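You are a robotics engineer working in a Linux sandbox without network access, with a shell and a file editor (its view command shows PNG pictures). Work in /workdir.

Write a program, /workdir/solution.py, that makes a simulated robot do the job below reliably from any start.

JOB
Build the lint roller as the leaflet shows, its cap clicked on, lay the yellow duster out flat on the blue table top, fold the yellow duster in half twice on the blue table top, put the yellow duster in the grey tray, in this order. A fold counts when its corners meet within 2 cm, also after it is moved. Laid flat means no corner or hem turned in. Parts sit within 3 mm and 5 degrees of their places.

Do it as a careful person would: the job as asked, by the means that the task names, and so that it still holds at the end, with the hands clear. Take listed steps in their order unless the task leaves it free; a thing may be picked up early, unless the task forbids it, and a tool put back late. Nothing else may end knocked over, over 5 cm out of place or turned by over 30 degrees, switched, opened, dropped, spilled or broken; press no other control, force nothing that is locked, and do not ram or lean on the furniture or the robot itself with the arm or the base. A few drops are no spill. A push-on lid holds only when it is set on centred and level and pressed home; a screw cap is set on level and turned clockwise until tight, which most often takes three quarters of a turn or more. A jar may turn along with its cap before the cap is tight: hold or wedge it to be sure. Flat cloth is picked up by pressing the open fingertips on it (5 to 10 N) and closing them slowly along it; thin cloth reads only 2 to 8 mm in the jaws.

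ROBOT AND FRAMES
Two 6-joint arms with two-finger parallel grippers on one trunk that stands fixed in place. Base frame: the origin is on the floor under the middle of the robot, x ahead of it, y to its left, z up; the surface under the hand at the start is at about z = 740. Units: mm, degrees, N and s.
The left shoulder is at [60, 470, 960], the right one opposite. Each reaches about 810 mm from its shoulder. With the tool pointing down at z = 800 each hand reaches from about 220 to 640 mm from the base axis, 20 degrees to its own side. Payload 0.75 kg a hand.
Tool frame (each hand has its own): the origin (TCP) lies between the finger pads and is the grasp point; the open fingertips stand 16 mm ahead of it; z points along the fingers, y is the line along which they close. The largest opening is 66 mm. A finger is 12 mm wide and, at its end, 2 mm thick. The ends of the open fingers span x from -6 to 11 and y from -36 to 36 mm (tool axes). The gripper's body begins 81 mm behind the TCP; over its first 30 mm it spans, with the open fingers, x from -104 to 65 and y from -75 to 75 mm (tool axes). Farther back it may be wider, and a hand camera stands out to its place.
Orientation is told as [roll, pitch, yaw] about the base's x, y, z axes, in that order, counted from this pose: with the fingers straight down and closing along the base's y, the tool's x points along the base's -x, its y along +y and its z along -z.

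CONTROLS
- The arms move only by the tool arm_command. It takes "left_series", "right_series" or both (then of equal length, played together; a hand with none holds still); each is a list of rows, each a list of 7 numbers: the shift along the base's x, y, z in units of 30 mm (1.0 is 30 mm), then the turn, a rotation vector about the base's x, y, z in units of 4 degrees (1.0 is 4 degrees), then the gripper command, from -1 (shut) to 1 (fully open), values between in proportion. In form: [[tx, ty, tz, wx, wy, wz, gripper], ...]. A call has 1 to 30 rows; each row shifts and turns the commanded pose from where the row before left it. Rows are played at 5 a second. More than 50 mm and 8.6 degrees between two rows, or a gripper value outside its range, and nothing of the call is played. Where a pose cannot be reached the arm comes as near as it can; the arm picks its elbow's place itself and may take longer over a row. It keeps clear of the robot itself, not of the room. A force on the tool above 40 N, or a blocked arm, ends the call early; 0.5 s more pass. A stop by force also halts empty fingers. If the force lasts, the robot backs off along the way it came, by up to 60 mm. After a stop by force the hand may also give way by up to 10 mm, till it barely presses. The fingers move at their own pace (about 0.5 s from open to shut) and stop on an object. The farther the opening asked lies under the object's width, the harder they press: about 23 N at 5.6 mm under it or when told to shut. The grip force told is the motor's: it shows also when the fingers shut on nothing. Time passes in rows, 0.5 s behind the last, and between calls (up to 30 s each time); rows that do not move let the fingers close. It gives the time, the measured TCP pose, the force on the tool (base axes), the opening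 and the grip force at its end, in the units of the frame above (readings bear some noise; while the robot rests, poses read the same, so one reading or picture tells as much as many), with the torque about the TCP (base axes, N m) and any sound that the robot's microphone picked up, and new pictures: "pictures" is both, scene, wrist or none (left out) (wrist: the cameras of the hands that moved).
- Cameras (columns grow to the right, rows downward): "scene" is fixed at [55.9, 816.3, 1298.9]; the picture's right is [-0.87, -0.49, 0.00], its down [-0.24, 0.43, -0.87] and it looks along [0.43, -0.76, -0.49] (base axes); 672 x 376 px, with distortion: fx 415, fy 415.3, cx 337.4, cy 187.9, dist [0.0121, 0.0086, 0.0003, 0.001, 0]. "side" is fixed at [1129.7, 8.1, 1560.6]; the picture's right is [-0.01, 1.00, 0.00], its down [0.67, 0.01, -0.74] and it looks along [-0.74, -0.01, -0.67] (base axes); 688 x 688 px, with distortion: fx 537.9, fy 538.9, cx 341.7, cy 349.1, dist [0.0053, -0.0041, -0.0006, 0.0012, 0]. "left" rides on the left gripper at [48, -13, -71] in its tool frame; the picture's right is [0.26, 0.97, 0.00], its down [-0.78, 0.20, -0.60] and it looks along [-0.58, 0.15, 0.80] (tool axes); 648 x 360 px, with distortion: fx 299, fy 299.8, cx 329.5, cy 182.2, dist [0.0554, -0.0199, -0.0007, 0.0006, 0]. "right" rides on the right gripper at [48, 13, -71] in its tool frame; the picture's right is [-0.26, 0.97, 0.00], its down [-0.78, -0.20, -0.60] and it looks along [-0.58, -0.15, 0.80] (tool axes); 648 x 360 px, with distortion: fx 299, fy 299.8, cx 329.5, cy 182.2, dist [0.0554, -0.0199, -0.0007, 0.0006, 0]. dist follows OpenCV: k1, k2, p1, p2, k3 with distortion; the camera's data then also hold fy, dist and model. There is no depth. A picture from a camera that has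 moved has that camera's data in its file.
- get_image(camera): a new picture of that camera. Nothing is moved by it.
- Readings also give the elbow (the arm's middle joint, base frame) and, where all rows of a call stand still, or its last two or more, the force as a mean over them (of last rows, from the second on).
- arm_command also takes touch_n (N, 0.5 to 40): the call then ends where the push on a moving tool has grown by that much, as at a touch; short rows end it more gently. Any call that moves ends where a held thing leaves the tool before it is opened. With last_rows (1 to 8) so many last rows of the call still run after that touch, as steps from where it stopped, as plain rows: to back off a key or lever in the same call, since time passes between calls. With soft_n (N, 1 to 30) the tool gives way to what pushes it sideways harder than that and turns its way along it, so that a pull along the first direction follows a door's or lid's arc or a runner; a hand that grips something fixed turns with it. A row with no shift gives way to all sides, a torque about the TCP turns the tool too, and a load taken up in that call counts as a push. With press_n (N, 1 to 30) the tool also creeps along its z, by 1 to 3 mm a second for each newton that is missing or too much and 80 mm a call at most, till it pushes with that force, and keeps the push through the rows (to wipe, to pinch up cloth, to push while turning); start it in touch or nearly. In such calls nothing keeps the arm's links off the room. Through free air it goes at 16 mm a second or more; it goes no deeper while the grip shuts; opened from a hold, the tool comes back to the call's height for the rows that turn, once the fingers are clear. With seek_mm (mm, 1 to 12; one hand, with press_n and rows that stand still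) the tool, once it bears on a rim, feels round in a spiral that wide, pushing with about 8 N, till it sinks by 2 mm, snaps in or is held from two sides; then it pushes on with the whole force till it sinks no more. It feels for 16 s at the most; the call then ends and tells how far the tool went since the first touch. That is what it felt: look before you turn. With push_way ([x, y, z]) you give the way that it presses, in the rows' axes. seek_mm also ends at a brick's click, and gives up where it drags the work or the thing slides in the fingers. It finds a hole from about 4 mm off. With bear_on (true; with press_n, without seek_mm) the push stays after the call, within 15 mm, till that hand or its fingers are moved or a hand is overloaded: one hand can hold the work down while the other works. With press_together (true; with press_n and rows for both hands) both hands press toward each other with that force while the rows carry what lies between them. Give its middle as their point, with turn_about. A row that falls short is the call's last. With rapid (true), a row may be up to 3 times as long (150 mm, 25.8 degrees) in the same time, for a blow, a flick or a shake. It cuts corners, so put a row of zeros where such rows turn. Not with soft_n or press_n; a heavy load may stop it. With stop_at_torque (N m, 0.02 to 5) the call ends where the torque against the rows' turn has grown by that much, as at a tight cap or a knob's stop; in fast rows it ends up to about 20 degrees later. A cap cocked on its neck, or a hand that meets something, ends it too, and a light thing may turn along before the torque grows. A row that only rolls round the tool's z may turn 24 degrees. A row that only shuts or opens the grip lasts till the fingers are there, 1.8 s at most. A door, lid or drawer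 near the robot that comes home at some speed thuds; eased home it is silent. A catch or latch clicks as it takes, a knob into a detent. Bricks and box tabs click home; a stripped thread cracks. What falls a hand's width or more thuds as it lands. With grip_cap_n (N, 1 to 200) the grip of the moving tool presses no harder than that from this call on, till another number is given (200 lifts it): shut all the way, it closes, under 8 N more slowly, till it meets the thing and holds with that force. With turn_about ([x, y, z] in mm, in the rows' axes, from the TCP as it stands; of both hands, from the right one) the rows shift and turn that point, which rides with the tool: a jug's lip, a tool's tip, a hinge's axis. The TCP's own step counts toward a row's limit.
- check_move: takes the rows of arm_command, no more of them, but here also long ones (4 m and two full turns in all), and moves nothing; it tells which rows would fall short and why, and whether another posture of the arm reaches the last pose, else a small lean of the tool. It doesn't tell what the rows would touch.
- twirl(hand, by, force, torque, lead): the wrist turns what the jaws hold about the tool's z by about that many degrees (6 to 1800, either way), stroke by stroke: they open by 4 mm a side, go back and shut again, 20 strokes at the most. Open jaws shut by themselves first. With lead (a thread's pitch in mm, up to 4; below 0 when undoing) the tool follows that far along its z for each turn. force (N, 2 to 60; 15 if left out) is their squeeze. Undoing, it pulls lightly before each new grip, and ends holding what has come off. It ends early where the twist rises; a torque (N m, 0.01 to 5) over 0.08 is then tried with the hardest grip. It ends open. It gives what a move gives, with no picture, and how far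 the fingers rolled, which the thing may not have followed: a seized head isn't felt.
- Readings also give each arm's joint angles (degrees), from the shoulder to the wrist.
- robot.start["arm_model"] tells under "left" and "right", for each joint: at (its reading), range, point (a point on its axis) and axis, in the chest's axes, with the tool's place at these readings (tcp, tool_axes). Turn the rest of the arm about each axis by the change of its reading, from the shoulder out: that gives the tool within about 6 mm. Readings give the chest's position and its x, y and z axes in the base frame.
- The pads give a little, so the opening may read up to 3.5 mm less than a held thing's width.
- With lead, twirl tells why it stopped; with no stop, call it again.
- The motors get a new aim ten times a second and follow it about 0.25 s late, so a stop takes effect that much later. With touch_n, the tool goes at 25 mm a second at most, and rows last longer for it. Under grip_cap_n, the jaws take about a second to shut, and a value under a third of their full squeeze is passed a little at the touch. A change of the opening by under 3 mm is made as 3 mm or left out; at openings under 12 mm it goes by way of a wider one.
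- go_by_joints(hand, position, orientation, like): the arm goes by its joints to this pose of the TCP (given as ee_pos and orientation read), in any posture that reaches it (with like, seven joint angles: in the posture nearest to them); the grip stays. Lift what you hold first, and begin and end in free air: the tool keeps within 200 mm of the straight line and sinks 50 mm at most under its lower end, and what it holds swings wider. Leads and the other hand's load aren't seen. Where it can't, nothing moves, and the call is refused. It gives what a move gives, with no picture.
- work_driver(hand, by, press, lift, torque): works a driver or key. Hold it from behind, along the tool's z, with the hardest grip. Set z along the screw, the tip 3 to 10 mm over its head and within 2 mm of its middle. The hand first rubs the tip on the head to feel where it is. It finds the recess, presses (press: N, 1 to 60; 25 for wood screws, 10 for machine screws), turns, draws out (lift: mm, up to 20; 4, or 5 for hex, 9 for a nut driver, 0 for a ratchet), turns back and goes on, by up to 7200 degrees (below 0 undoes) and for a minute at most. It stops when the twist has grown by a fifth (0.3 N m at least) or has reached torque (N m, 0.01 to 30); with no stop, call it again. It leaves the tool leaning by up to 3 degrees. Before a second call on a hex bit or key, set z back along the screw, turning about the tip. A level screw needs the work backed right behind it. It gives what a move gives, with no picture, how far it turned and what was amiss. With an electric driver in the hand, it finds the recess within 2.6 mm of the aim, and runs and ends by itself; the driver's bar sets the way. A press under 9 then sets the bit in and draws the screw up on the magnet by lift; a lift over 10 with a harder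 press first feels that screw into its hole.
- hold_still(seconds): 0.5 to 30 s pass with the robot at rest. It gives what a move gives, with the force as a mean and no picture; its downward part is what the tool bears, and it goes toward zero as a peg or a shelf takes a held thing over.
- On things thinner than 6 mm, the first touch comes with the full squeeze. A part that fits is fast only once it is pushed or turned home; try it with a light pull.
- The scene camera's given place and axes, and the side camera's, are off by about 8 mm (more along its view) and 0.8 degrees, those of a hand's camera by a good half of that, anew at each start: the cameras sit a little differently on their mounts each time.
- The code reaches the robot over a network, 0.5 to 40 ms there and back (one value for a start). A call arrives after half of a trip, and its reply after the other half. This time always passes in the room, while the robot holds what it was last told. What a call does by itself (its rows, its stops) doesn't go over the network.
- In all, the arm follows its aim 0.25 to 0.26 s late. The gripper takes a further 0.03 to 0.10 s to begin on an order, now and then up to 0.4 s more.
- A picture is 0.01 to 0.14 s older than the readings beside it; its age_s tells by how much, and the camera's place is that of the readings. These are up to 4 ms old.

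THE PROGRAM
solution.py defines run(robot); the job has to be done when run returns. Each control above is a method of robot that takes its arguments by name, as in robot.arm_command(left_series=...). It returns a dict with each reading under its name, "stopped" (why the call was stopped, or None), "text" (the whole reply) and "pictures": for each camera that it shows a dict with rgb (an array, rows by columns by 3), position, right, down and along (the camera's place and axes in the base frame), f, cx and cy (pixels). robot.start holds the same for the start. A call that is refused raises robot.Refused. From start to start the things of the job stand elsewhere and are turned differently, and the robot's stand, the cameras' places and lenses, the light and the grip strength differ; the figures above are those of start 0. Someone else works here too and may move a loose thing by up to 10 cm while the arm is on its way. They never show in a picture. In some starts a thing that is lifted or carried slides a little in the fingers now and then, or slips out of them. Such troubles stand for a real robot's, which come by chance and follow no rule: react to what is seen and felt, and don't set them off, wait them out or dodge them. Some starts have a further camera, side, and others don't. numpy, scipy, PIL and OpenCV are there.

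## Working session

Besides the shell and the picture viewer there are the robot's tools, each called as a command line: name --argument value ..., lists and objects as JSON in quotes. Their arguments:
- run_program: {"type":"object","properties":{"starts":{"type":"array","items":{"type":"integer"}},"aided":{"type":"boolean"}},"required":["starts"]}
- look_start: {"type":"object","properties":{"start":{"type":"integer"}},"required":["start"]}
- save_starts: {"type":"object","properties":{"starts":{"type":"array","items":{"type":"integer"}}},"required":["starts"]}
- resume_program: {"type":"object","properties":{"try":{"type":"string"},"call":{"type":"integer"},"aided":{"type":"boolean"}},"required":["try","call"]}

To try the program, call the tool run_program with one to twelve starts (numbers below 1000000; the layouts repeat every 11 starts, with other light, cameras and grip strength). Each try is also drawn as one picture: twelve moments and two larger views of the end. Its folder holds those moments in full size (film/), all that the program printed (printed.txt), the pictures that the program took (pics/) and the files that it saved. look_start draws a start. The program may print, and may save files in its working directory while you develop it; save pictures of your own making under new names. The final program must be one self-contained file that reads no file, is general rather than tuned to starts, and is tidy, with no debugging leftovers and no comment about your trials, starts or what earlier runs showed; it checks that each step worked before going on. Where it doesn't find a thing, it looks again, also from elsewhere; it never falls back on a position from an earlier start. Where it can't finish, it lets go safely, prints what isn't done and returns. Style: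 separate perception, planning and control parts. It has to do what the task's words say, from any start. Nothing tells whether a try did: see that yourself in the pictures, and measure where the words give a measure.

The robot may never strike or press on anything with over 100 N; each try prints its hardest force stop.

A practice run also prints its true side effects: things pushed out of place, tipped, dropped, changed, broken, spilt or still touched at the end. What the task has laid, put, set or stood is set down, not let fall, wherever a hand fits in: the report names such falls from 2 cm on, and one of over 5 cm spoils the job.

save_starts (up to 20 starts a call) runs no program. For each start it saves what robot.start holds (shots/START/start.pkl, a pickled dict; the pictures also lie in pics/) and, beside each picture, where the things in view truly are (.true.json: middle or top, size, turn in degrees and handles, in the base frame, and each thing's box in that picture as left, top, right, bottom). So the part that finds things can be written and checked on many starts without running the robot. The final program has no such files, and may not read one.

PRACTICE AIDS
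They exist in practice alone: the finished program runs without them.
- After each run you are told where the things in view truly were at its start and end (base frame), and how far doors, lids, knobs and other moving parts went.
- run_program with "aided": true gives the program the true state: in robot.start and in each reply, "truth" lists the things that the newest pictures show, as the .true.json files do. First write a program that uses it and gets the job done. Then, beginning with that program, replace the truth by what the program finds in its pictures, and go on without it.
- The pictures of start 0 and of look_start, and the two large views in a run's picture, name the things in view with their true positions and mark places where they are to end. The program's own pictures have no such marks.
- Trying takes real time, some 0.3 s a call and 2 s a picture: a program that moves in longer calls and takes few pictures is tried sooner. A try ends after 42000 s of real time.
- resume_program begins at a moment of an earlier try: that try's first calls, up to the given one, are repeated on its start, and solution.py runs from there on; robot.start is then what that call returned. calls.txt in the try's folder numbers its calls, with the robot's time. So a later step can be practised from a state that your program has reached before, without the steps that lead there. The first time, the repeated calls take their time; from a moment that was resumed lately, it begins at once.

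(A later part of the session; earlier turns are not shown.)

```bash
cd /workdir && cat src/h_roller.py; cat dev/dry.py; cat dev/v.py | head -60; grep -n "HOLDS" -A8 src/e_planning.py | head -50
```

```text
# ======================================================================================
# The job: the lint roller
# ======================================================================================

BUILDER, WATCHER = "left", "right"


def find_again(rig, names):
    """Look round until each of the loose parts is seen at its known place or found elsewhere."""
    bodies, views, missing = rig.scene.bodies, [], set(names)
    for pose in PART_VIEWS[BUILDER][4:] + PART_VIEWS[BUILDER][:4] + SECOND_VIEWS:
        views += tour(rig, BUILDER, [pose])
        missing -= {name for name in missing if name in bodies and still_there(bodies, views[-1], name)}
        for name in sorted(missing) if len(views) >= 3 else ():
            pairs = find_parts(views, name, *PARTS_AREA)
            if len(pairs) >= 2:
                old=bodies.get(name) #D
                bodies[name] = Body(name, upright(np.median([face_centre(fit.body) for _, fit in pairs], 0)))
                missing.remove(name)
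                note('found',name,bodies[name].pose.p,len(pairs),old and old.pose.p) #D
        if not missing:
            return
    raise Failure("can't find the " + " and the ".join(sorted(missing)) + " standing on the table")


def reach_for(rig, name):
    """Bring the open fingers before a part, as seen from there. Returns the pose that holds it."""
    scene = rig.scene
    for _ in range(5):
        rating, grasp = plan_grasp(scene, rig.arms[BUILDER], scene.bodies[name])
        note('grasp',name,round(rating),round(heading(grasp.R[:,2])),rig.arms[BUILDER].joints(grasp)) #D
        if rating < -3:
            raise Failure(f"there is no room to take the {name}")
        rig.travel(BUILDER, backed_off(grasp), opening=OPEN)
        body = sight(scene.bodies, rig.look(BUILDER), name)
        if body is None:
            find_again(rig, [name])
            continue
        moved = body.pose.p - scene.bodies[name].pose.p
        scene.bodies[name] = body
        if norm(moved) < 7:
            return grasp.shifted(moved)
    raise Failure(f"the {name} doesn't stay in view")


def pick(rig, name, grasp):
    """Move the open fingers forward round an upright part and close them. Returns whether they hold it."""
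    hold = HOLDS[name]
    for left in (45, 25, 12, 5, 0):
        rig.move(BUILDER, backed_off(grasp, left), pace=15, rest=0)
    rig.settle(BUILDER, grasp, 1.5, 4)
    rig.grip([BUILDER], min(hold.width + 12, OPEN), 1, grip_cap_n=hold.squeeze)
    rig.grip([BUILDER], hold.width - 8, 5, gradually=True)
    rig.grip([BUILDER], SHUT)
    note('width',rig.width(BUILDER),rig.reply['left_finger_force'],rig.pose(BUILDER).p-grasp.p) #D
    if abs(rig.width(BUILDER) - hold.width) > 5:
        let_go(rig)
        return False
    tool = rig.pose(BUILDER)
    in_hand = tool.inverse() @ Pose(rig.scene.bodies.pop(name).pose.p, rot([0, 0, heading(tool.R[:, 1]) - 90]))
    rig.held[BUILDER] = Body(name, in_hand.shifted([0, -in_hand.to_world(hold.height * UP)[1], 0]))
    return True


def let_go(rig):
    rig.grip([BUILDER], min(rig.width(BUILDER) + 18, OPEN), 3, gradually=True, grip_cap_n=200)
    rig.held[BUILDER] = None
    rig.move(BUILDER, backed_off(rig.pose(BUILDER)), pace=15, opening=OPEN)


def check_stand(scene, view, trust, carried=()):
    """Bring the handle's pose up to date; it has a little play in its holder."""
    handle = Body("handle", scene.bodies["stand"].pose)
    spread = trust * np.array([1, 1, 0.6, 0.15, 0.15, 1])
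    fit = fit_body(view, handle, spread, 6, [*others_than(scene.bodies, "stand"), *carried], pivot=150)
    note('stand',round(fit.quality,2),len(fit.match.points),LAST[:5]) #D
    if fit.quality > 0.6 and len(fit.match.points) >= 40:
        shift = fit.body.pose.to_world(200 * UP) - handle.pose.to_world(200 * UP)
        for name, body in scene.bodies.items():
            if norm((body.pose.p - handle.pose.p)[:2]) < 10:
                scene.bodies[name] = Body(name, body.pose.shifted(shift))


class Fitting:
    """Lowers the held part along the stand's axis onto its seat, while the other hand's camera watches."""

    # Where to aim, along and across the fingers, when the part doesn't go in at once.
    AIMS = [(0, 0), (0, 0), (0, 1.5), (0, -1.5), (1.5, 0), (-1.5, 0), (0, 3), (0, -3), (0, 0)]

    def __init__(self, rig):
        self.rig, self.scene = rig, rig.scene
        self.name = rig.held[BUILDER].name
        self.seat, self.hold, self.tall = SEATS[self.name], HOLDS[self.name], height_of(self.name) > 50
        _, self.azimuth = plan_placing(self.scene, rig.arms[BUILDER], rig.held[BUILDER])
        self.origin = self.part().pose
        self.level = rot([0, 0, self.azimuth])
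        self.aim = np.zeros(3)
        self.lag = 0.0
        self.trace=[]; note('placing',round(_),round(self.azimuth)) #D

    def holds(self):
        return self.rig.held[BUILDER] is not None and abs(self.rig.width(BUILDER) - self.hold.width) < 6

    def part(self):
        if not self.holds():
            raise Setback(f"the {self.name} has slipped out of the fingers")
        return Body(self.name, self.rig.pose(BUILDER) @ self.rig.held[BUILDER].pose)

    def foot(self):
        """Where the part's foot is on the stand: along the fingers, across them and up."""
        return (self.part().pose.p - self.scene.bodies["stand"].pose.p) @ self.level

    def goal(self, height, tilt=0.0):
        place = on_stand(self.scene, height).shifted(self.level @ self.aim)
        return carrying(self.rig.held[BUILDER], Pose(place.p, rot(tilt * self.level[:, 1])), self.azimuth)

    def note_part(self, pose):
        self.rig.held[BUILDER] = Body(self.name, self.rig.pose(BUILDER).inverse() @ pose)

    def look_along(self, trust):
        """See the part and the stand by the hand's own camera, which tells best what lies across the fingers."""
        view = self.rig.look(BUILDER)
        fit = fit_held(view, self.part(), (0.4, 1.5, 0.6, 2, 1, 1), others_than(self.scene.bodies))
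        note('along',round(fit.quality,2),self.part().pose.step_to(fit.body.pose),self.rig.width(BUILDER)) #D
        if fit.quality > 0.5:
            self.note_part(fit.body.pose)
        if trust:
            check_stand(self.scene, view, trust, [self.part()])

    def look_across(self, held=True, slip=12):
        """See by the other hand's camera how the part stands to its guide. Returns the part's foot, or None."""
        view, bodies = self.rig.look(WATCHER), self.scene.bodies
        view.mask_fingers(self.rig.pose(BUILDER), self.rig.width(BUILDER))
        part = self.part() if held else bodies[self.name]
        others = {name: body for name, body in bodies.items() if name != "stand"} | {self.name: part}
        handle = Body("handle", bodies["stand"].pose)
        for guide, spread, reach in ((handle, 4, 12), (handle, 1.5, 4), (others.get(self.seat.guide), 1, 4)):
            if guide is not None:
                top = height_of(guide.name)
                fit = fit_body(view, guide, spread * np.array([1, 1, 0.6, 0.2, 0.2, 1]), reach,
                               others_than(others, guide.name), pivot=top - 30)
                note('  guide',guide.name,round(fit.quality,2),len(fit.match.points),LAST[:5]) #D
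                if fit.quality > 0.55:
                    view.camera = view.camera.shifted(guide.pose.to_world(top * UP) - fit.body.pose.to_world(top * UP))
        fit = fit_held(view, part, (2, 0.3, 2, 0.3, 2, 1), others_than(others, self.name), slip if self.tall else 0)
        note('across',round(fit.quality,2),len(fit.match.points),part.pose.step_to(fit.body.pose)) #D
        if fit.quality < 0.7 or len(fit.match.points) < 20:
            return None
        if held:
            self.note_part(fit.body.pose)
        return (fit.body.pose.p - handle.pose.p) @ self.level

    def step(self, down, gain):
        """Go down a little, and take back a share of the error to the side."""
        before = self.foot()
        x, y, _ = before - self.aim
        self.rig.shift(BUILDER, self.level @ [-gain * x, -gain * y, -down], pace=6, rest=0)
        self.lag = max(0.0, self.lag + down - 1.1 * (before - self.foot())[2])
        self.trace.append(self.foot()) #D

    def descend(self, height, stride, patience):
        """Go down to a height. Returns False where the command gets ahead of the part by patience."""
        while self.foot()[2] > height:
            if self.lag > patience:
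                return False
            self.step(np.clip(self.foot()[2] - height - 4, 2, stride), 0.3)
        return True

    def ease(self, rise=0.0):
        self.rig.shift(BUILDER, max(self.lag + rise, 0) * UP, pace=8, rest=0)
        self.lag = 0.0

    def arrive(self):
        """Come over the stand, by way of a place from which it shows beside the part, and high enough for a part that slips."""
        rig, height = self.rig, self.seat.clear + HOVER + 8 + SLIP * self.tall
        rig.shift(BUILDER, 25 * UP, pace=8, rest=0)
        lookouts = [self.goal(self.seat.clear + HOVER).shifted(self.level @ [-100, y * self.tall, 0]) for y in (70, -70)]
        rig.travel(BUILDER, max(lookouts, key=lambda pose: min(rig.arms[BUILDER].leeway(pose), 0)))
        self.look_along(1.5)
        rig.shift(BUILDER, (height - self.foot()[2]) * UP, pace=15, rest=0)
        rig.move(BUILDER, self.goal(height), pace=20)
        rig.travel(WATCHER, plan_watching(self.scene, rig.arms[WATCHER], self.azimuth))
        if self.tall:
            self.look_across(slip=SLIP + 12)

    def sink_to(self, height):
        """Come down to a height in free air, and close in on the aim."""
        for _ in range(14):
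            gap = self.foot()[2] - height
            if gap < 1 and norm((self.foot() - self.aim)[:2]) < 0.6:
                break
            self.step(np.clip(0.5 * gap, 0, 5), 0.7)
        self.lag = 0.0

    def line_up(self):
        """Look at the part above the stand from both sides, then bring it just over its guide."""
        for height in (HOVER + 8, HOVER):
            self.rig.move(BUILDER, self.goal(self.seat.clear + height), pace=8, rest=0)
        self.look_along(0.8)
        self.look_across()
        for height in (HOVER - 5, HOVER - 10):
            self.rig.move(BUILDER, self.goal(self.seat.clear + height, self.seat.tilt), pace=8, rest=0)
        self.sink_to(self.seat.entry + 10)
        self.look_across()
        self.sink_to(self.seat.entry + (1.2 if self.seat.tilt else 3))

    def hook(self):
        """Draw a tilted sleeve's low rim against its guide, and set the sleeve upright about that rim."""
        self.aim[0] -= 5.5
        self.sink_to(self.seat.entry + 1.2)
        for share in (0.75, 0.5, 0.25, 0):
            self.rig.move(BUILDER, self.goal(self.seat.entry - 3 + 4 * share, share * self.seat.tilt), rest=0)
            self.trace.append(self.foot()) #D

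    def enter(self):
        """Bring the part onto its guide."""
        for along, across in self.AIMS:
            self.aim = np.array([along + (3.5 if self.seat.tilt else 0), across, 0.0])
            self.line_up()
            note('lined',*self.trace); self.trace=[] #D
            if self.seat.tilt:
                self.hook()
            ok=self.descend(self.seat.entry - (6 if self.seat.guide == "handle" else 12), 2, 9); note('ENTER',self.name,ok,*self.trace); self.trace=[] #D
            if self.descend(self.seat.entry - (6 if self.seat.guide == "handle" else 12), 2, 9):
                self.aim = np.zeros(3)
                self.look_along(0)
                self.look_across()
                if self.foot()[2] < self.seat.entry - 3 and norm(self.foot()[:2]) < 5:
                    return
            self.ease(4)
            self.rig.shift(BUILDER, (self.seat.clear + HOVER - self.foot()[2]) * UP, pace=8)
        raise Setback(f"the {self.name} doesn't go onto the handle")

    def click(self):
        """Press the cap down until it is heard to click."""
        self.rig.heard.clear()
        while self.lag < 55 and self.rig.force(BUILDER)[2] < 33:
            self.step(3, 0.7)
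            if any(word in sound for sound in self.rig.heard for word in ("snap", "click")):
                return True
        return False

    def push_home(self):
        """Bring the part from its guide's top to its seat."""
        for _ in range(6):
            if self.name != "cap":
                self.descend(self.seat.home - 4, 12, 7)
            clicked = self.name == "cap" and self.click()
            note('pushed',clicked,round(self.lag),*self.trace[::2],self.foot()); self.trace=[] #D
            self.ease(-4)
            if clicked:
                return
            self.look_along(0)
            self.look_across()
            if self.name != "cap" and self.foot()[2] < self.seat.home + 2.5:
                return
            self.rig.move(BUILDER, self.goal(self.foot()[2] + 4), pace=4)
        raise Setback(f"the {self.name} doesn't go home")

    def leave(self):
        """Let go, and look whether the part is on the stand. Returns its height over its seat, or None."""
        let_go(self.rig)
        seated = Body(self.name, Pose(self.scene.bodies["stand"].pose.p + self.seat.home * UP, self.level))
        self.scene.bodies[self.name] = seated
        check_stand(self.scene, self.rig.look(BUILDER), 1.5)
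        foot = self.look_across(held=False)
        note('SEATED',self.name,foot,self.seat.home) #D
        return None if foot is None else foot[2] - self.seat.home

    def take_again(self, gap):
        """Take hold of the part, which has stayed a gap above its seat, and bring it home."""
        body = self.scene.bodies[self.name] = Body(self.name, self.scene.bodies[self.name].pose.shifted(gap * UP))
        if pick(self.rig, self.name, holding(body, self.azimuth, self.hold.leans[0])):
            self.push_home()

    def put_back(self):
        """Draw the part off the stand and set it down where it stood."""
        rig = self.rig
        rig.shift(BUILDER, max(self.seat.clear + HOVER - self.foot()[2], 0) * UP, pace=8)
        rig.travel(WATCHER, PARKED[WATCHER])
        goal = carrying(rig.held[BUILDER], self.origin, heading(self.origin.R[:, 0]))
        rig.travel(BUILDER, goal.shifted(40 * UP))
        for rise in (20, 8, 3, 0, -1):
            rig.move(BUILDER, goal.shifted(rise * UP), pace=5, rest=0)
        let_go(rig)
        self.scene.bodies[self.name] = Body(self.name, upright(self.origin.p))

    def run(self):
        """Returns whether the part is on its seat; in any case the hand has let go of it."""
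        try:
            self.arrive()
            self.enter()
            self.push_home()
            gap = self.leave()
            if gap is not None and gap > 3:
                self.take_again(gap)
                self.leave()
            return True
        except Setback as setback:
            print(f"Trying again: {setback}.")
        if self.holds():
            self.put_back()
            return False
        gap = self.leave()
        if gap is None:
            del self.scene.bodies[self.name]
        elif gap > 2:
            self.take_again(gap)
            self.leave()
        return gap is not None


def build_roller(rig):
    for index, name in enumerate(PARTS):
        for attempt in range(4):
            if index or attempt or not all(part in rig.scene.bodies for part in PARTS):
                find_again(rig, PARTS[index:])
            seated = pick(rig, name, reach_for(rig, name)) and Fitting(rig).run()
            rig.travel(WATCHER, PARKED[WATCHER])
            if seated:
                break
        else:
            raise Failure(f"the {name} can't be put on the handle")
        checkpoint(rig,name); print({n:(t['centre'],t['tilt']) for n,t in SPY[0].truth.items() if n in ('stand',name)}) #D
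    park(rig)
import sys,pickle,time,os; sys.path.insert(0,'/workdir/dev'); os.chdir('/tmp')
g={'__name__':'x'}; exec(open('/workdir/solution.py').read(),g); globals().update({k:v for k,v in g.items() if not k.startswith('__')})
log=pickle.load(open('/workdir/runs/122_start101/log.pkl','rb'))
class Fake:
    Refused=RuntimeError
    def __init__(s): s.start=next(d for d in log[1030:] if d['call']=='arm_command'); s.start['pictures']={}
spy=SPY[0]=Spy(Fake()); rig=RIG[0]=Rig(spy); restore(rig,'/workdir/runs/122_start101/ck_fold2.pkl')
P={h:rig.pose(h) for h in HANDS}; W={h:60 for h in HANDS}
Rig.pose=lambda s,h:P[h]; Rig.width=lambda s,h:W[h]; Rig.torque=lambda s,h:np.zeros(3)
def play(s,paths,rest=1,opening=None,gradually=False,**o):
    for h,p in paths.items():
        s._rows(h,p,max(map(len,paths.values()))+rest,opening,gradually)
        if p: P[h]=p[-1]
        if opening is not None: W[h]=max(opening,8)
        print(sys._getframe(1).f_code.co_name,len(p),s.tips(h).round(),round(lean_of(P[h])),W[h],o.get('press_n',''))
Rig.play=play; Rig.look=lambda s,h,**o:None
g['see_corner']=lambda r,h,c,w:c; g['layers']=lambda *a:0; g['gaps']=g['closeup']=lambda rig,tag:print(tag); g['locate_tray']=lambda rig:None
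ang=[0]*9
g['look_at_rectangle']=lambda rig,c,size,z=0:(lambda a:np.array([c+124*toward(45+90*k+a) for k in range(4)]))(ang.pop(0))
class Sil: area=30000; rim=np.array([rig.scene.tray.p[:2]])
g['look_over']=lambda *a:Sil
c=np.array([370,-80.]); put_in_tray(rig,c)
import pickle,cv2,numpy as np,glob,sys
class Pic(dict):
    def __getitem__(s,k):
        v=dict.__getitem__(s,k)
        return cv2.imdecode(v,1) if k=='rgb' and np.ndim(v)<3 else v
def logof(run):
    log=pickle.load(open(glob.glob(f'/workdir/runs/{run}*/log.pkl')[0],'rb'))
    for d in log:
        if d.get('pictures'): d['pictures']={c:Pic(p) for c,p in d['pictures'].items()}
    return log
def pics(log,cam=None):
    return [(i,c,p) for i,d in enumerate(log) for c,p in d.get('pictures',{}).items() if cam is None or c==cam or (isinstance(cam,tuple) and c in cam)]
def mont(ims,name='m',cols=3,labels=None,size=None):
    ims=[np.ascontiguousarray(i).copy() for i in ims]
    if size is None: size=(ims[0].shape[1],ims[0].shape[0])
    ims=[cv2.resize(i,size,interpolation=cv2.INTER_AREA if i.shape[1]>size[0] else cv2.INTER_CUBIC) for i in ims]
    ims=[np.dstack([i]*3) if i.ndim==2 else i for i in ims]
    if labels is not None:
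        for i,l in zip(ims,labels): cv2.putText(i,str(l),(5,20),0,0.6,(255,0,0),2)
    while len(ims)%cols: ims.append(np.zeros_like(ims[0]))
    m=np.vstack([np.hstack(ims[i:i+cols]) for i in range(0,len(ims),cols)])
    cv2.imwrite(f'/workdir/view/{name}.png',m[...,::-1])
def view_of(d,h):
    import sol
    a=sol.Arm(h); a.offsets=d['arms'][h][0]; a.mount=sol.Pose(*d['arms'][h][1])
    return sol.View(a,d['pictures'][h],d)
def draw(v,bodies,scale=3,crop=None,others=(),flats=False):
    import sol
    im=cv2.resize(v.rgb,None,fx=scale,fy=scale,interpolation=cv2.INTER_CUBIC)
    im=(255*(im/255.)**0.7).astype(np.uint8)
    for b,c in zip(bodies,[(255,0,0),(0,255,0),(0,0,255),(255,255,0),(255,0,255)]):
        p,_=sol.outline(v,b,others,flats)
        for u in v.project(b.pose.to_world(p)): cv2.circle(im,tuple(int(x) for x in (u+.5)*scale),1,c,-1)
    im=im[::-1,::-1]
    if crop: im=im[crop[1]*scale:crop[3]*scale,crop[0]*scale:crop[2]*scale]
    return im
def ck(path):
    import sol
    st=pickle.load(open('/workdir/runs/'+path,'rb'))
    f=lambda x:(sol.Body(x[1],sol.Pose(*x[2])) if x[0]=='B' else sol.Pose(*x[1])) if isinstance(x,tuple) else x
    st['held']={h:f(b) for h,b in st['held'].items()}; st['bodies']={h:f(b) for h,b in st['bodies'].items()}; st['leaflet']=f(st['leaflet']); st['tray']=f(st['tray'])
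    return st
np.set_printoptions(suppress=True,linewidth=200,precision=1)
def scatter(x,y,c,xr,yr,size=(760,170),step=None):
    im=np.full((size[1],size[0],3),255,np.uint8)
    f=lambda a,b:(int((a-xr[0])/(xr[1]-xr[0])*size[0]),int((yr[1]-b)/(yr[1]-yr[0])*size[1]))
    if step:
        for g in np.arange(np.ceil(yr[0]/step)*step,yr[1],step): cv2.line(im,f(xr[0],g),f(xr[1],g),(215,215,215)); cv2.putText(im,f'{g:.1f}',f(xr[0],g),0,.35,(0,0,0))
    for a,b,k in zip(x,y,c): cv2.circle(im,f(a,b),2,{'r':(255,0,0),'b':(0,0,255),'k':(0,0,0),'g':(0,160,0)}[k],-1)
    im[0]=0; im[:,0]=0
    return im
def film(runs,cams=('side',),after=32,cols=4,size=(380,320),crop=(130,250,510,570),sel=None):
    ims=[];lab=[]
    for r in runs:
        log=logof(r); P=[(log[i]['n'],c,p) for i,c,p in pics(log,cams) if log[i]['n']>after]
        if sel is not None: P=[P[k] for k in sel if -len(P)<=k<len(P)]
        for n,c,p in P:
            im=np.asarray(p['rgb'])
            if c=='side': im=im[crop[1]:crop[3],crop[0]:crop[2]]
            elif c!='scene': im=im[::-1,::-1]
145:HOLDS = {
146-    "ring": Hold((4, 0, 11), 7.5, 32.0, 200, (36, 42, 48)),
147-    "drum": Hold((2, 0, 4), 36.0, 35.5, 200, (30, 36, 44, 24)),
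148-    "roll": Hold((2, 0, 4), 36.0, 47.0, 6, (33, 38, 45)),
149-    "cap": Hold((4, 0, 11), 12.0, 21.0, 200, (28, 36, 44, 20)),
150-    "cover": Hold((2, 0, 6), 40.0, 54.4, 12, (38, 44, 50)),
151-}
152-# The heights on the stand at which a part's foot clears everything, meets its guide and is seated,
153-# what guides it, and the tilt at which a sleeve is hooked over that guide.
--
170:    hold, axes = HOLDS[body.name], tool_axes(azimuth, lean)
171-    return Pose(body.pose.p + hold.height * UP - axes @ hold.point, axes)
172-
173-
174-def carrying(held, place, azimuth):
175-    """The tool's pose that brings a held body to a place, with the fingers toward the azimuth."""
176-    axes = TOOL_DOWN @ turn_between(held.pose.R[:, 2], -UP)
177-    axes = turn_between(UP, place.R[:, 2]) @ rot([0, 0, azimuth + 90 - heading(axes[:, 1])]) @ axes
178-    return Pose(place.p - axes @ held.pose.p, axes)
--
225:    options, leans = [], HOLDS[body.name].leans
226-    for lean in leans:
227-        placing, _ = plan_placing(scene, arm, Body(body.name, holding(body, 0, lean).inverse() @ body.pose))
228-        for azimuth in np.arange(-136, 137, 8) + arm.outward(body.pose.p):
229-            grasp = holding(body, azimuth, lean)
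230-            poses = [grasp, backed_off(grasp, BACK_OFF / 2), backed_off(grasp), grasp.shifted(70 * UP),
231-                     grasp.shifted(140 * UP)]
232-            rating = rate(scene, arm, poses, [body.name]) + 5 * min(placing, 0)
233-            options.append((rating - 0.3 * abs(lean - leans[0]) * (rating > 0), grasp))
```

```bash
cd /workdir && cp -r src src_bak_131 && cat dev/ed.py && ls dev/x_*.py && cat mk.sh && grep -n "raise " src/e_planning.py src/a_geometry.py src/b_vision.py src/c_scene.py; awk 'length>120 && !/#D$/ {print FILENAME":"FNR": "length}' src/*.py | head -50; grep -n "def scooping" -A14 src/e_planning.py
```

```text
def sub(f,a,b,n=1):
    f='/workdir/src/'+f+'.py'*(f[-3:]!='.py'); s=open(f).read(); assert s.count(a)>=1,(f,a); open(f,'w').write(s.replace(a,b,n))
def cut(f,a,b,new=''):
    f='/workdir/src/'+f+'.py'*(f[-3:]!='.py'); s=open(f).read(); i=s.index(a); j=len(s) if b is None else s.index(b,i); open(f,'w').write(s[:i]+new+s[j:])
dev/x_all.py
dev/x_build.py
dev/x_c1.py
dev/x_c2.py
dev/x_c3.py
dev/x_carry.py
dev/x_conc.py
dev/x_edge.py
dev/x_f1.py
dev/x_f2.py
dev/x_f5.py
dev/x_ff.py
dev/x_g1.py
dev/x_g2.py
dev/x_g3.py
dev/x_g4.py
dev/x_g5.py
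dev/x_g6.py
dev/x_k1.py
dev/x_k2.py
dev/x_k3.py
dev/x_l2.py
dev/x_l3.py
dev/x_lay.py
dev/x_lv.py
dev/x_m2.py
dev/x_m3.py
dev/x_n1.py
dev/x_p1.py
dev/x_p2.py
dev/x_p3.py
dev/x_p4.py
dev/x_peck.py
dev/x_pick.py
dev/x_q1.py
dev/x_r1.py
dev/x_r2.py
dev/x_r3.py
dev/x_r4.py
dev/x_r5.py
dev/x_s1.py
dev/x_s2.py
dev/x_s5.py
dev/x_s6.py
dev/x_servo.py
dev/x_step.py
dev/x_survey.py
dev/x_t1.py
dev/x_t2.py
dev/x_t3.py
dev/x_t4.py
dev/x_t5.py
#!/bin/sh
cd /workdir && cat dev/cl.py "$1" > dev/_x.py && python3 build.py dev/_x.py && python3 -c "compile(open('/workdir/solution.py').read(),'s','exec')" && echo built
src/c_scene.py:45: 124
src/d_cloth.py:59: 123
src/d_cloth.py:123: 125
src/d_cloth.py:136: 127
src/e_planning.py:57: 124
src/e_planning.py:115: 121
src/e_planning.py:323: 125
src/e_planning.py:384: 122
src/e_planning.py:402: 122
src/e_planning.py:407: 129
src/e_planning.py:426: 123
src/e_planning.py:441: 124
src/e_planning.py:447: 121
src/e_planning.py:450: 134
src/e_planning.py:488: 122
src/e_planning.py:502: 124
src/e_planning.py:505: 123
src/e_planning.py:513: 124
src/e_planning.py:540: 123
src/g_survey.py:20: 122
src/h_roller.py:176: 128
src/h_roller.py:179: 121
src/i_duster.py:98: 125
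src/i_duster.py:110: 125
src/i_duster.py:206: 125
src/i_duster.py:250: 122
src/i_duster.py:296: 123
src/i_duster.py:309: 125
src/i_duster.py:310: 123
src/j_folding.py:60: 129
src/j_folding.py:102: 124
src/j_folding.py:141: 126
src/j_folding.py:182: 128
src/j_folding.py:245: 122
src/j_folding.py:249: 131
src/j_folding.py:257: 122
src/j_folding.py:293: 125
446:def scooping(start, inward, layers):
447-    """The poses on which the outer fingertip slides along the table, as the fingers shut evenly, up to the inner one."""
448-    first = EDGE_OPENINGS[layers]
449-    axes = step_tilt(layers, inward, first).T @ start.R
450-    return [tips_at(start.to_world(TIPS) + at_height((first - opening) * 0.58 * inward, 0), step_tilt(layers, inward, opening) @ axes)
451-            for opening in np.linspace(first, 0, int(first / 2.3))[1:]]
452-
453-
454-def end_of(corners, way):
455-    """The two corners of a rectangle that lie farthest along a way, by the hand on whose side they lie."""
456-    return dict(zip(HANDS, sorted(corners[np.argsort(corners @ way)[2:]], key=lambda corner: -corner[1])))
457-
458-
459-def grip_line(ends, margins):
460-    """The line between the points at which the hands take an edge with given ends."""
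```

```bash
cd /workdir && grep -v '#D$' src/e_planning.py
```

```text
# ======================================================================================
# Planning: room to move, routes and grasps
# ======================================================================================

def box_points(*spans, pitch=9.0):
    """Points on the faces of a box."""
    axes = [np.linspace(a, b, int(np.ceil((b - a) / pitch)) + 1) for a, b in spans]
    points = np.stack(np.meshgrid(*axes), -1).reshape(-1, 3)
    return points[np.any((points == points.min(0)) | (points == points.max(0)), 1)]


GRIPPER_POINTS = np.vstack([box_points(*spans) for spans in GRIPPER_BOXES])


def finger_points(opening):
    rings = [np.stack([block, (block + block[[2, 3, 0, 1, 6, 7, 4, 5]]) / 2]) for block in finger_blocks(opening)]
    return np.vstack([np.linspace(ring[:, :4], ring[:, 4:], 6).reshape(-1, 3) for ring in rings])


def housing_points(arm):
    """The gripper without its fingers, in the tool frame."""
    return np.vstack([GRIPPER_POINTS, box_points((43, 66), (-11, 11), (-95, -73)) + [0, 13 * arm.side, 0]])


def body_points(body):
    return body.pose.to_world([at_height(radius * toward(angle), z)
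                               for radius, bottom, top, _ in SHAPES[body.name].prisms
                               for z in np.linspace(bottom, top, int((top - bottom) / 10) + 2)
                               for angle in range(0, 360, 20)])


def distance_to(body, points):
    local = body.pose.to_local(points)
    from_axis, distances = norm(local[:, :2]), []
    for radius, bottom, top, _ in SHAPES[body.name].prisms:
        gaps = np.column_stack([from_axis - radius, np.maximum(bottom - local[:, 2], local[:, 2] - top)])
        distances.append(norm(np.maximum(gaps, 0)) + np.minimum(gaps.max(1), 0))
    return np.min(distances, 0)


class Scene:
    """What is known to stand on the table, and where the arms are."""

    def __init__(self):
        self.bodies = {}
        self.leaflet = self.tray = self.front = None
        self.arms = {}

    def blocks(self):
        """The corners of convex blocks round the standing parts and the leaflet."""
        blocks = [body_points(body) for body in self.bodies.values()]
        if self.leaflet is not None:
            depth, width, height = LEAFLET_SIZE
            blocks.append(self.leaflet.to_world(np.vstack([
                np.linspace([x, -width / 2, z], [x, width / 2, z], 12) for x, z in ((0, 0), (depth, 0), (depth, height))])))
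        return blocks

    def distance(self, points, skip=()):
        """How far each point is from the nearest obstacle other than the table."""
        x, _, z = points.T
        distances = [np.maximum.reduce([x - 177, z - 835, 780 - z])]
        distances += [distance_to(body, points) for name, body in self.bodies.items() if name not in skip]
        if self.leaflet is not None:
            x, y, z = self.leaflet.to_local(points).T
            cos, sin = toward(LEAFLET_LEAN)
            distances.append(np.maximum.reduce([z * sin - x * cos, x - LEAFLET_SIZE[0],
                                                np.abs(y) - LEAFLET_SIZE[1] / 2, z - LEAFLET_SIZE[2]]))
        if self.tray is not None and "tray" not in skip:
            x, y, z = self.tray.to_local(points).T
            distances.append(np.maximum(np.maximum(np.abs(x), np.abs(y)) - TRAY_SIZE / 2, z))
        return np.min(distances, 0)

    def in_tray(self, points, margin):
        """Whether all points lie within the tray's outline, and by a margin."""
        local = self.tray.to_local([at_height(point, TRAY_RIM) for point in points])
        return np.abs(local).max() < TRAY_SIZE / 2 - margin

    def room(self, arm, pose, points, skip=()):
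        """The least room around the arm at a pose; points are the hand's, in the tool frame."""
        elbow, wrist, _ = arm.links(arm.joints(pose))
        points, forearm = pose.to_world(points), np.linspace(elbow, wrist, 12)
        rooms = [self.distance(points, skip).min(), points[:, 2].min() - TABLE_Z + 20,
                 self.distance(forearm, skip).min() - 40]
        for hand, capsules in self.arms.items():
            for a, b, radius in capsules if hand != arm.hand else ():
                rooms += [distance_to_segment(points[::4], a, b).min() - radius,
                          distance_to_segment(forearm, a, b).min() - radius - 45]
        return min(rooms)


def hand_points(arm, opening, held=None):
    """Points all over the hand and the body that it holds, in the tool frame."""
    return np.vstack([housing_points(arm), finger_points(opening)] + ([body_points(held)] if held else []))


def straight(start, goal, pace=38.0, turn=6.2):
    """The poses along the straight way to a goal, one for each row."""
    step = start.step_to(goal)
    count = int(np.ceil(max(norm(step[:3]) / pace, norm(step[3:]) / turn, 1e-3)))
    return [between(start, goal, share) for share in np.arange(1, count + 1) / count]


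def by_joints(arm, start, goal, pace=40.0):
    """The poses along an even turn of all joints to a goal, one for each row."""
    first, last = arm.joints(start), arm.joints(goal)
    fine = [arm.pose(q) for q in np.linspace(first, last, 9)]
    steps = np.array([a.step_to(b) for a, b in zip(fine, fine[1:])])
    count = int(np.ceil(8 * max(norm(steps[:, :3]).max() / pace, norm(steps[:, 3:]).max() / 6.2, 1e-3)))
    return [arm.pose(q) for q in np.linspace(first, last, count + 1)[1:]]


def raised(arm, pose, z, pull):
    """A pose above the given one and by a pull nearer to the robot, at the height z or as near to it as the arm gets."""
    for height in np.arange(z, pose.p[2], -15.0):
        higher = Pose(at_height(pose.p[:2] - [np.clip(pose.p[0] - 280, 0, pull), 0], height), pose.R)
        if arm.leeway(higher) > min(6, arm.leeway(pose)):
            return higher
    return pose


def plan_route(scene, arm, start, goal, points, pace=40.0):
    """The lowest way between two poses that keeps clear of things, or else the clearest one."""
    wanted = min(30, *(scene.room(arm, pose, points) - 3 for pose in (start, goal)))
    best = -np.inf, None
    for z, pull in [(z, 0) for z in (0, 860, 920, 980, 1030, 1080, 1130)] + [(1030, 90), (1130, 160)]:
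        first, last = raised(arm, start, z, pull), raised(arm, goal, z, pull)
        middle = by_joints(arm, first, last, pace)
        path = (straight(start, first, pace) if first is not start else []) + middle
        path += straight(last, goal, pace) if last is not goal else []
        checked = [start] + path
        checked += [between(a, b, 0.5) for a, b in zip(checked, path)]
        room = min(scene.room(arm, pose, points) for pose in checked)
        room = min(room - wanted, *(scene.room(arm, pose, points) - 25 for pose in middle[2:-2]), np.inf)
        if room >= 0:
            return path
        best = max(best, (room, path), key=lambda pair: pair[0])
    return best[1]


# How a part is held: the tool's point that its axis runs through, that point's height on the
# part, the part's width there, the most that the fingers may press, and the leans to choose from.
Hold = namedtuple("Hold", "point height width squeeze leans")
HOLDS = {
    "ring": Hold((4, 0, 11), 7.5, 32.0, 200, (36, 42, 48)),
    "drum": Hold((2, 0, 4), 36.0, 35.5, 200, (30, 36, 44, 24)),
    "roll": Hold((2, 0, 4), 36.0, 47.0, 6, (33, 38, 45)),
    "cap": Hold((4, 0, 11), 12.0, 21.0, 200, (28, 36, 44, 20)),
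    "cover": Hold((2, 0, 6), 40.0, 54.4, 12, (38, 44, 50)),
}
# The heights on the stand at which a part's foot clears everything, meets its guide and is seated,
# what guides it, and the tilt at which a sleeve is hooked over that guide.
Seat = namedtuple("Seat", "clear entry home guide tilt")
SEATS = {
    "ring": Seat(213.4, 213.4, 101.2, "handle", 0),
    "drum": Seat(213.4, 213.4, 113.2, "handle", 0),
    "roll": Seat(213.4, 201.2, 101.2, "drum", 12),
    "cap": Seat(213.4, 213.4, 201.8, "handle", 0),
    "cover": Seat(220.0, 204.5, 101.2, "roll", 0),
}
BACK_OFF = 75.0
HOVER = 25.0
# How far a tall part may slide down between the fingers on its way.
SLIP = 42


def holding(body, azimuth, lean):
    """The tool's pose that holds an upright part."""
    hold, axes = HOLDS[body.name], tool_axes(azimuth, lean)
    return Pose(body.pose.p + hold.height * UP - axes @ hold.point, axes)


def carrying(held, place, azimuth):
    """The tool's pose that brings a held body to a place, with the fingers toward the azimuth."""
    axes = TOOL_DOWN @ turn_between(held.pose.R[:, 2], -UP)
    axes = turn_between(UP, place.R[:, 2]) @ rot([0, 0, azimuth + 90 - heading(axes[:, 1])]) @ axes
    return Pose(place.p - axes @ held.pose.p, axes)


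def backed_off(pose, by=BACK_OFF):
    return pose.shifted(-by * pose.R[:, 2])


def on_stand(scene, height):
    return scene.bodies["stand"].pose.nudged([0, 0, height, 0, 0, 0])


def rate(scene, arm, poses, touched):
    """How well a row of poses suits the open hand, apart from the things it works on; below zero it doesn't."""
    leeway = min(arm.leeway(pose) for pose in poses)
    if leeway < 0:
        return leeway - 100
    points = hand_points(arm, OPEN)
    room = min(scene.room(arm, pose, points, touched) for pose in poses) - 4
    if room < 0:
        return room
    return 18 + min(room, 16) + 0.3 * min(leeway, 15) - 0.1 * abs(arm.joints(poses[0])[5])


def plan_placing(scene, arm, held):
    """The rating of the best azimuth at which to lower a held part onto the stand, and that azimuth."""
    seat, options = SEATS[held.name], []
    built = ("stand", *PARTS[:PARTS.index(held.name)])
    for azimuth in range(-70, 31, 10):
        first, last = (carrying(held, on_stand(scene, height), azimuth) for height in (seat.clear + HOVER, seat.home))
        rating = rate(scene, arm, [last, backed_off(last), between(first, last, 0.5), first], built)
        options.append((rating - 0.1 * abs(azimuth + 15) * (rating > 0), azimuth))
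    return max(options)


def plan_watching(scene, arm, azimuth):
    """A pose from which the other hand's camera sees across a hand that works at the stand toward the azimuth."""
    options, points = [], hand_points(arm, OPEN)
    for across, distance, lean in product(azimuth + np.arange(60, 121, 10), range(170, 330, 30), (45, 35)):
        place = scene.bodies["stand"].pose.p[:2] - distance * toward(across)
        pose = Pose(at_height(place, 980 + 0.02 * distance * (45 - lean)), tool_axes(across, lean))
        lack = min(arm.leeway(pose) - 4, 0) + min(scene.room(arm, pose, points) - 30, 0)
        options.append((10 * lack - abs(across - azimuth - 90) - 0.3 * distance, pose))
    return max(options, key=lambda option: option[0])[1]


def plan_grasp(scene, arm, body):
    """The rating of the best pose in which to take a standing part to the stand, and that pose."""
    options, leans = [], HOLDS[body.name].leans
    for lean in leans:
        placing, _ = plan_placing(scene, arm, Body(body.name, holding(body, 0, lean).inverse() @ body.pose))
        for azimuth in np.arange(-136, 137, 8) + arm.outward(body.pose.p):
            grasp = holding(body, azimuth, lean)
            poses = [grasp, backed_off(grasp, BACK_OFF / 2), backed_off(grasp), grasp.shifted(70 * UP),
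                     grasp.shifted(140 * UP)]
            rating = rate(scene, arm, poses, [body.name]) + 5 * min(placing, 0)
            options.append((rating - 0.3 * abs(lean - leans[0]) * (rating > 0), grasp))
    return max(options, key=lambda option: option[0])


# ======================================================================================
# Planning: looking at, pinching and leading the duster
# ======================================================================================

# The fingers hide most of a hand camera's picture; its clear band lies this far ahead of the tool's z.
BAND = 17
PINCH_OPENING = 44.0
LEANS = (0, 6, -6, 12, -12, 18, -18, 24, -24, 28, 32, 36, 40, 45)
SIDES = {"left": 1, "right": -1}


def plan_gaze(scene, arm, target, distance, azimuth):
    """A pose whose camera has a point of the table in its clear band, from as straight above as it can."""
    options, points = [], hand_points(arm, OPEN)
    for slant, turn in product(range(0, 61, 5), (0, -25, 25, -50, 50)):
        axes = tool_axes(azimuth + turn, slant - BAND)
        camera = at_height(target, TABLE_Z) - distance * tool_axes(azimuth + turn, slant)[:, 2]
        options.append((slant + 0.6 * abs(turn), Pose(camera - axes @ arm.mount.p, axes)))
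    for _, pose in sorted(options, key=lambda option: option[0]):
        if arm.at_ease(pose) and arm.leeway(pose) > 3 and scene.room(arm, pose, points) > 25:
            return pose
    return None


def suits(scene, arm, pose):
    """Whether the hand can come down to a pose on the table with its fingers open for a pinch."""
    skip = ["tray"] if scene.in_tray([pose.to_world(TIPS)], 50) else []
    poses = pose, pose.shifted(40 * UP)
    return (all(arm.at_ease(pose) and arm.leeway(pose) > 3 for pose in poses)
            and all(scene.room(arm, pose, hand_points(arm, PINCH_OPENING), skip) > 6 for pose in poses))


def plan_stance(scene, arm, place, azimuth, leans=LEANS):
    """The tool's pose with the first of the leans at which both fingertips can stand at a place, or None."""
    poses = (tips_at(at_height(place, TABLE_Z), tool_axes(azimuth, lean)) for lean in leans)
    return next((pose for pose in poses if suits(scene, arm, pose)), None)


def lean_of(pose):
    return np.degrees(np.arccos(np.clip(-pose.R[2, 2], -1, 1)))


def plan_pinch(scene, arm, silhouette, tip, azimuths):
    """The tool's pose that pinches the cloth as near to a tip of it as there is room for, or None.

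    Both fingertips are to stand on the cloth; where it is narrow, they may stand astride of it.
    """
    offsets = np.moveaxis(np.mgrid[-70:71:2.0, -70:71:2.0], 0, -1).reshape(-1, 2)
    costs = []
    for azimuth in azimuths:
        feet = np.array([x * toward(azimuth) + y * (PINCH_OPENING / 2 + 1) * toward(azimuth + 90)
                         for y in (0, -1, 1) for x in (-4, 4)])
        depths = silhouette.inside(tip + offsets[:, None] + feet)
        margin, astride = depths.min(1), np.where(depths[:, :2].min(1) > 5, 50, np.inf)
        costs.append(norm(offsets) + np.where(margin < 2, astride, 4 * np.maximum(6 - margin, 0)))
    turns = np.abs(np.subtract.outer(azimuths, azimuths))
    costs = np.array(costs) + 0.03 * np.abs(azimuths - np.mean(azimuths))[:, None]
    best_cost, best = np.inf, None
    for _ in range(150):
        turn, spot = np.unravel_index(costs.argmin(), costs.shape)
        if costs[turn, spot] >= best_cost:
            break
        pose = plan_stance(scene, arm, tip + offsets[spot], azimuths[turn])
        if pose is not None and costs[turn, spot] + 0.25 * lean_of(pose) < best_cost:
            best_cost, best = costs[turn, spot] + 0.25 * lean_of(pose), pose
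        costs[np.ix_(turns[turn] < 15, norm(offsets - offsets[spot]) < 5)] = np.inf
    return best


def within_reach(arm, point, axes):
    """The tool's pose with its tips at a point, tipped outward from the axes no more than the reach asks."""
    side = at_height(toward(arm.outward(point) - 90), 0)
    low, high = 0.0, 85 - lean_of(Pose(point, axes))
    if arm.at_ease(tips_at(point, axes)):
        return tips_at(point, axes)
    for _ in range(9):
        tilt = (low + high) / 2
        low, high = (low, tilt) if arm.at_ease(tips_at(point, rot(tilt * side) @ axes)) else (tilt, high)
    return tips_at(point, rot(high * side) @ axes)


def given_room(scene, arm, stop, way):
    """A stop of the shut fingers, moved along a way by as little as keeps the hand clear of the things on the table."""
    scene, points = copy(scene), hand_points(arm, 4)
    scene.arms = {}
    return max((stop.shifted(by * way) for by in range(0, 61, 10)),
               key=lambda moved: min(scene.room(arm, within_reach(arm, *moved), points), 18) - 0.05 * norm(moved.p - stop.p))


def plan_lead(arms, starts, stops, pace):
    """Paths on which the hands' tips go in step from stop to stop; a stop is a pose of the tips."""
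    fine = {hand: [starts[hand]] for hand in stops}
    lasts = {hand: Pose(starts[hand].to_world(TIPS), starts[hand].R) for hand in stops}
    for goals in zip(*stops.values()):
        goals = dict(zip(stops, goals))
        count = max(len(straight(lasts[hand], goals[hand], 4, 1)) for hand in stops)
        for hand, share in product(stops, np.arange(1, count + 1) / count):
            fine[hand].append(within_reach(arms[hand], *between(lasts[hand], goals[hand], share)))
        lasts = goals
    steps = np.array([[a.step_to(b) for a, b in zip(path, path[1:])] for path in fine.values()])
    rows = np.r_[0, np.cumsum(np.maximum(norm(steps[..., :3]) / pace, norm(steps[..., 3:]) / 5.5).max(0))]
    picked = np.interp(np.linspace(0, rows[-1], int(rows[-1]) + 2)[1:], rows, np.arange(len(rows)))
    return {hand: [between(path[int(k)], path[int(np.ceil(k))], k % 1) for k in picked] for hand, path in fine.items()}


# The free square of the table: the x of its near side and the y of its middle.
Ground = namedtuple("Ground", "near middle")
# From this x on, an upright hand that lays a hem down stays clear of the robot's base.
EASY_NEAR = 240


def plan_ground(scene):
    """The square beside the tray that leaves the most room to the tray, the other things and the table's edge."""
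    first = scene.tray.p[1] + (TRAY_SIZE + CLOTH_SIZE) / 2
    square = box_points((0, CLOTH_SIZE), (-CLOTH_SIZE / 2, CLOTH_SIZE / 2), (CLOTH_Z, CLOTH_Z))

    def crowding(ground):
        others = scene.distance(square + [*ground, 0], ["tray"]).min()
        return ((40 - ground.middle + first) ** 2 + 2 * max(35 - others, 0) ** 2 + max(EASY_NEAR - ground.near, 0) ** 2
                + 4 * max(scene.front + 25 - ground.near, 0) ** 2)

    return min((Ground(near, first + gap) for near in range(206, 281, 2) for gap in range(14, 39, 2)), key=crowding)


class Line(namedtuple("Line", "centre angle span")):
    """A level line between the hands: its middle, its heading from the right hand to the left, and its length."""

    def end(self, hand):
        return self.centre + SIDES[hand] * self.span / 2 * toward(self.angle)

    def shifted(self, by):
        return self._replace(centre=self.centre + by)

    def inward(self, hand):
        return self.angle + 90 * (1 + SIDES[hand])

    def azimuth(self, hand):
        """On a long line the hands face each other; on a short one they stand back to back."""
        return self.inward(hand) + 180 * (self.span < CLOTH_SIZE / 2)

    def lean(self, hand):
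        """The lean at which a hand keeps clear of the other."""
        return 0 if self.span > CLOTH_SIZE / 2 else {"left": -10, "right": -8}[hand]

    def stops(self, way, steps):
        """For both hands, a stop for each step: a shift along the way and a height over the table."""
        return {hand: [Pose(at_height(self.end(hand) + shift * way, TABLE_Z + height),
                            tool_axes(self.azimuth(hand), self.lean(hand))) for shift, height in steps] for hand in HANDS}


def leans_apart(span):
    """The leans that keep two hands apart that face each other over a span."""
    return [lean for lean in LEANS if toward(lean) @ [115, -112] < span / 2 - 32] or LEANS[-1:]


def line_through(ends):
    left, right = (ends[hand][:2] for hand in HANDS)
    return Line((left + right) / 2, heading(left - right), norm(left - right))


# The thickness of the cloth under a pressing fingertip.
LAYER = 0.95
# The duster is carried by a flap along an edge: its width for one layer, for two and for four.
FLAPS = {1: 28.0, 2: 35.0, 4: 44.0}
EDGE_OPENINGS = {1: 44.0, 2: 48.0, 4: 58.0}
# How far from the corners the hands take an edge of the open duster and the end of the strip, whose fold is on the right.
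MARGINS = {1: {"left": 13, "right": 18}, 2: {"left": 30, "right": 24}}
# The least x of an edge that a hand can take; a nearer one is first drawn ahead from so far within the duster.
NEAREST_EDGE = 278.0
DRAW_DEPTH = 120.0
# Before they carry the near edge over, the hands draw it back to this x. The higher they hold it, the nearer the far edge comes.
DRAW_BACK = 185.0
FAR_EDGES = {110: 480, 150: 448, 190: 410}
# The outer layer falls behind in the second fold, so the first leaves it this much ahead at the end that is carried.
STAGGER = 4.0
# A flap is swept down at this height over the table.
SWEEP_HEIGHT = 11.0
# In the tray, the folded duster is slid as if its edges could pass the outside of the walls by this much.
CRAMP = 8.0


def ease_of(scene, arms, stops, apart=True):
    """How well both hands get through their stops: the least of their room and leeway, and their arms' distance."""
    worst = np.inf
    for places in zip(*stops.values()):
        poses = {hand: within_reach(arms[hand], *place) for hand, place in zip(stops, places)}
        scene.arms = {hand: arms[hand].capsules(pose) for hand, pose in poses.items() if apart}
        for (hand, pose), place in zip(poses.items(), places):
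            arm, tipped = arms[hand], norm(rotvec(pose.R @ place.R.T))
            worst = min(worst, scene.room(arm, pose, hand_points(arm, 10)[::3]) - 8, 2 * arm.leeway(pose) - 6, 60 - tipped)
    return worst


def heeled(way, angle):
    """The turn by an angle that raises the fingertip which stands ahead along a way."""
    return rot(angle * at_height(toward(heading(way) - 90), 0))


def step_tilt(layers, inward, opening):
    """The turn that lets the inner fingertip stand on some layers of cloth while the outer one is on the table."""
    return heeled(inward, np.degrees(np.arcsin(LAYER * layers / max(opening, 10 + 2 * layers))))


def edge_stance(edge, inward, layers, azimuth, lean):
    """The tool's pose with one fingertip a flap's width within an edge of the duster and the other on the table outside."""
    return tips_at(at_height(edge + (FLAPS[layers] - EDGE_OPENINGS[layers] / 2) * inward, TABLE_Z),
                   step_tilt(layers / 2, inward, EDGE_OPENINGS[layers]) @ tool_axes(azimuth, lean))


def scooping(start, inward, layers):
    """The poses on which the outer fingertip slides along the table, as the fingers shut evenly, up to the inner one."""
    first = EDGE_OPENINGS[layers]
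    axes = step_tilt(layers, inward, first).T @ start.R
    return [tips_at(start.to_world(TIPS) + at_height((first - opening) * 0.58 * inward, 0), step_tilt(layers, inward, opening) @ axes)
            for opening in np.linspace(first, 0, int(first / 2.3))[1:]]


def end_of(corners, way):
    """The two corners of a rectangle that lie farthest along a way, by the hand on whose side they lie."""
    return dict(zip(HANDS, sorted(corners[np.argsort(corners @ way)[2:]], key=lambda corner: -corner[1])))


def grip_line(ends, margins):
    """The line between the points at which the hands take an edge with given ends."""
    along = toward(line_through(ends).angle)
    return line_through({hand: ends[hand] - side * margins[hand] * along for hand, side in SIDES.items()})


def plan_edge_grip(scene, arm, edge, inward, layers, azimuth, lean=0):
    """The pose, as near as can be to a given lean, in which a hand can take a point of the duster's edge; or None."""
    scene = copy(scene)
    scene.arms = {}
    poses = (edge_stance(edge, inward, layers, azimuth, lean + more) for more in LEANS)
    return next((pose for pose in poses if suits(scene, arm, pose)), None)


def too_near_by(line):
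    return max(NEAREST_EDGE - min(line.end(hand)[0] for hand in HANDS), 0)


def landing_line(ends, flaps, margins, span):
    """Where to set down a carried edge so that its corners come to lie on the ends of the far edge."""
    way = toward(line_through(ends).angle - 90)
    line = line_through({hand: ends[hand] - flaps[hand] * way for hand in HANDS})
    # Where the right end is a fold, only the corners on the left have to meet.
    spare = np.clip(line.span - span - sum(margins.values()), 0, 12)
    inset = margins["left"] + (spare / 2 + STAGGER if span > CLOTH_SIZE / 2 else 0)
    return Line(line.end("left") - (inset + span / 2) * toward(line.angle), line.angle, span)


def plan_draw_back(scene, arms, line, way):
    """The least height at which to draw a held edge back so that it can be laid on the far edge, and the ease of that."""
    scene, options = copy(scene), []
    scene.arms = {}
    for height, far in FAR_EDGES.items():
        steps = [((x - line.centre[0]) / way[0], z) for x, z in ((DRAW_BACK, height), (far - 35, 11), (far + 10, 11))]
        options.append((height, min(ease_of(scene, arms, line.stops(way, steps), False), 0)))
    return max(options, key=lambda option: option[1])


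def can_fold_strip(scene, arms, centre, way):
    """Whether a strip that lies along a way, give or take a little, can be taken at its near end and carried over."""
    scene, across = copy(scene), toward(heading(way) + 90)
    scene.arms = {}
    for miss in product((-7, 7), repeat=2):
        ends = {hand: centre + miss - CLOTH_SIZE / 2 * way + side * CLOTH_SIZE / 4 * across for hand, side in SIDES.items()}
        line = grip_line(ends, MARGINS[2])
        line = line.shifted(too_near_by(line) * way)
        if not all(suits(scene, arms[hand], edge_stance(line.end(hand), way, 2, line.azimuth(hand), 0)) for hand in HANDS):
            return False
    return plan_draw_back(scene, arms, line, way)[1] > -8


def pinwheel(start, goal, grips):
    """The stops on which two fingertips turn the strip from one line to another, each at a corner that leads."""
    lines = [Line(*(a + share * (b - a) for a, b in zip(start, goal))) for share in np.linspace(0, 1, 10)]
    return {hand: [Pose(at_height(line.centre + side * (grips[0] * toward(line.angle) + grips[1] * toward(line.angle + 90)),
                                  TABLE_Z + 3), tool_axes(line.angle - 180, 0)) for line in lines]
            for hand, side in SIDES.items()}


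def plan_turn(scene, arms, strip):
    """Where to turn the strip so that it can be folded again, and the hands' stops on the way there; or None."""
    scene, options = copy(scene), []
    for angle, x, y in product(range(168, 193, 6), range(390, 470, 10), range(-115, -10, 10)):
        goal = Line(np.array([x, y]), angle, CLOTH_SIZE)
        cloth = goal.centre + np.array([CLOTH_SIZE / 2 * (a * toward(angle) + b * toward(angle + 90))
                                        for a in (-1, 0, 1) for b in np.linspace(-0.5, 0.5, 7)])
        gap = min(scene.distance(np.insert(cloth, 2, CLOTH_Z, 1)).min(), cloth[:, 0].min() - scene.front + 30)
        options.append((max(20 - gap, 0) ** 2 + norm(goal.centre - [415, -55]) + 2 * abs(angle - 180), goal))
    best = -np.inf, None
    for _, goal in sorted(options, key=lambda option: option[0])[:20]:
        if can_fold_strip(scene, arms, goal.centre, toward(goal.angle + 180)):
            for grips in ((115, 65), (100, 60)):
                stops = pinwheel(strip, goal, grips)
                best = max(best, (ease_of(scene, arms, stops), (goal.centre, stops)), key=lambda pair: pair[0])
                if best[0] > 0:
                    return best[1]
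    return best[1]


def squaring(corners, middle, way):
    """The stops on which a hand slides the folded duster along a way until it is a little cramped in the tray's corner."""
    heel, sides = corner_of(corners, -way)
    goal = middle + (TRAY_SIZE - CLOTH_SIZE + 2 * CRAMP) / 2 ** 0.5 * way
    return [Pose(at_height(place + 148 * along, TRAY_FLOOR + 5), tool_axes(heading(-along), 0))
            for place, along in ((heel, unit(sum(sides))), (goal, way))]
```

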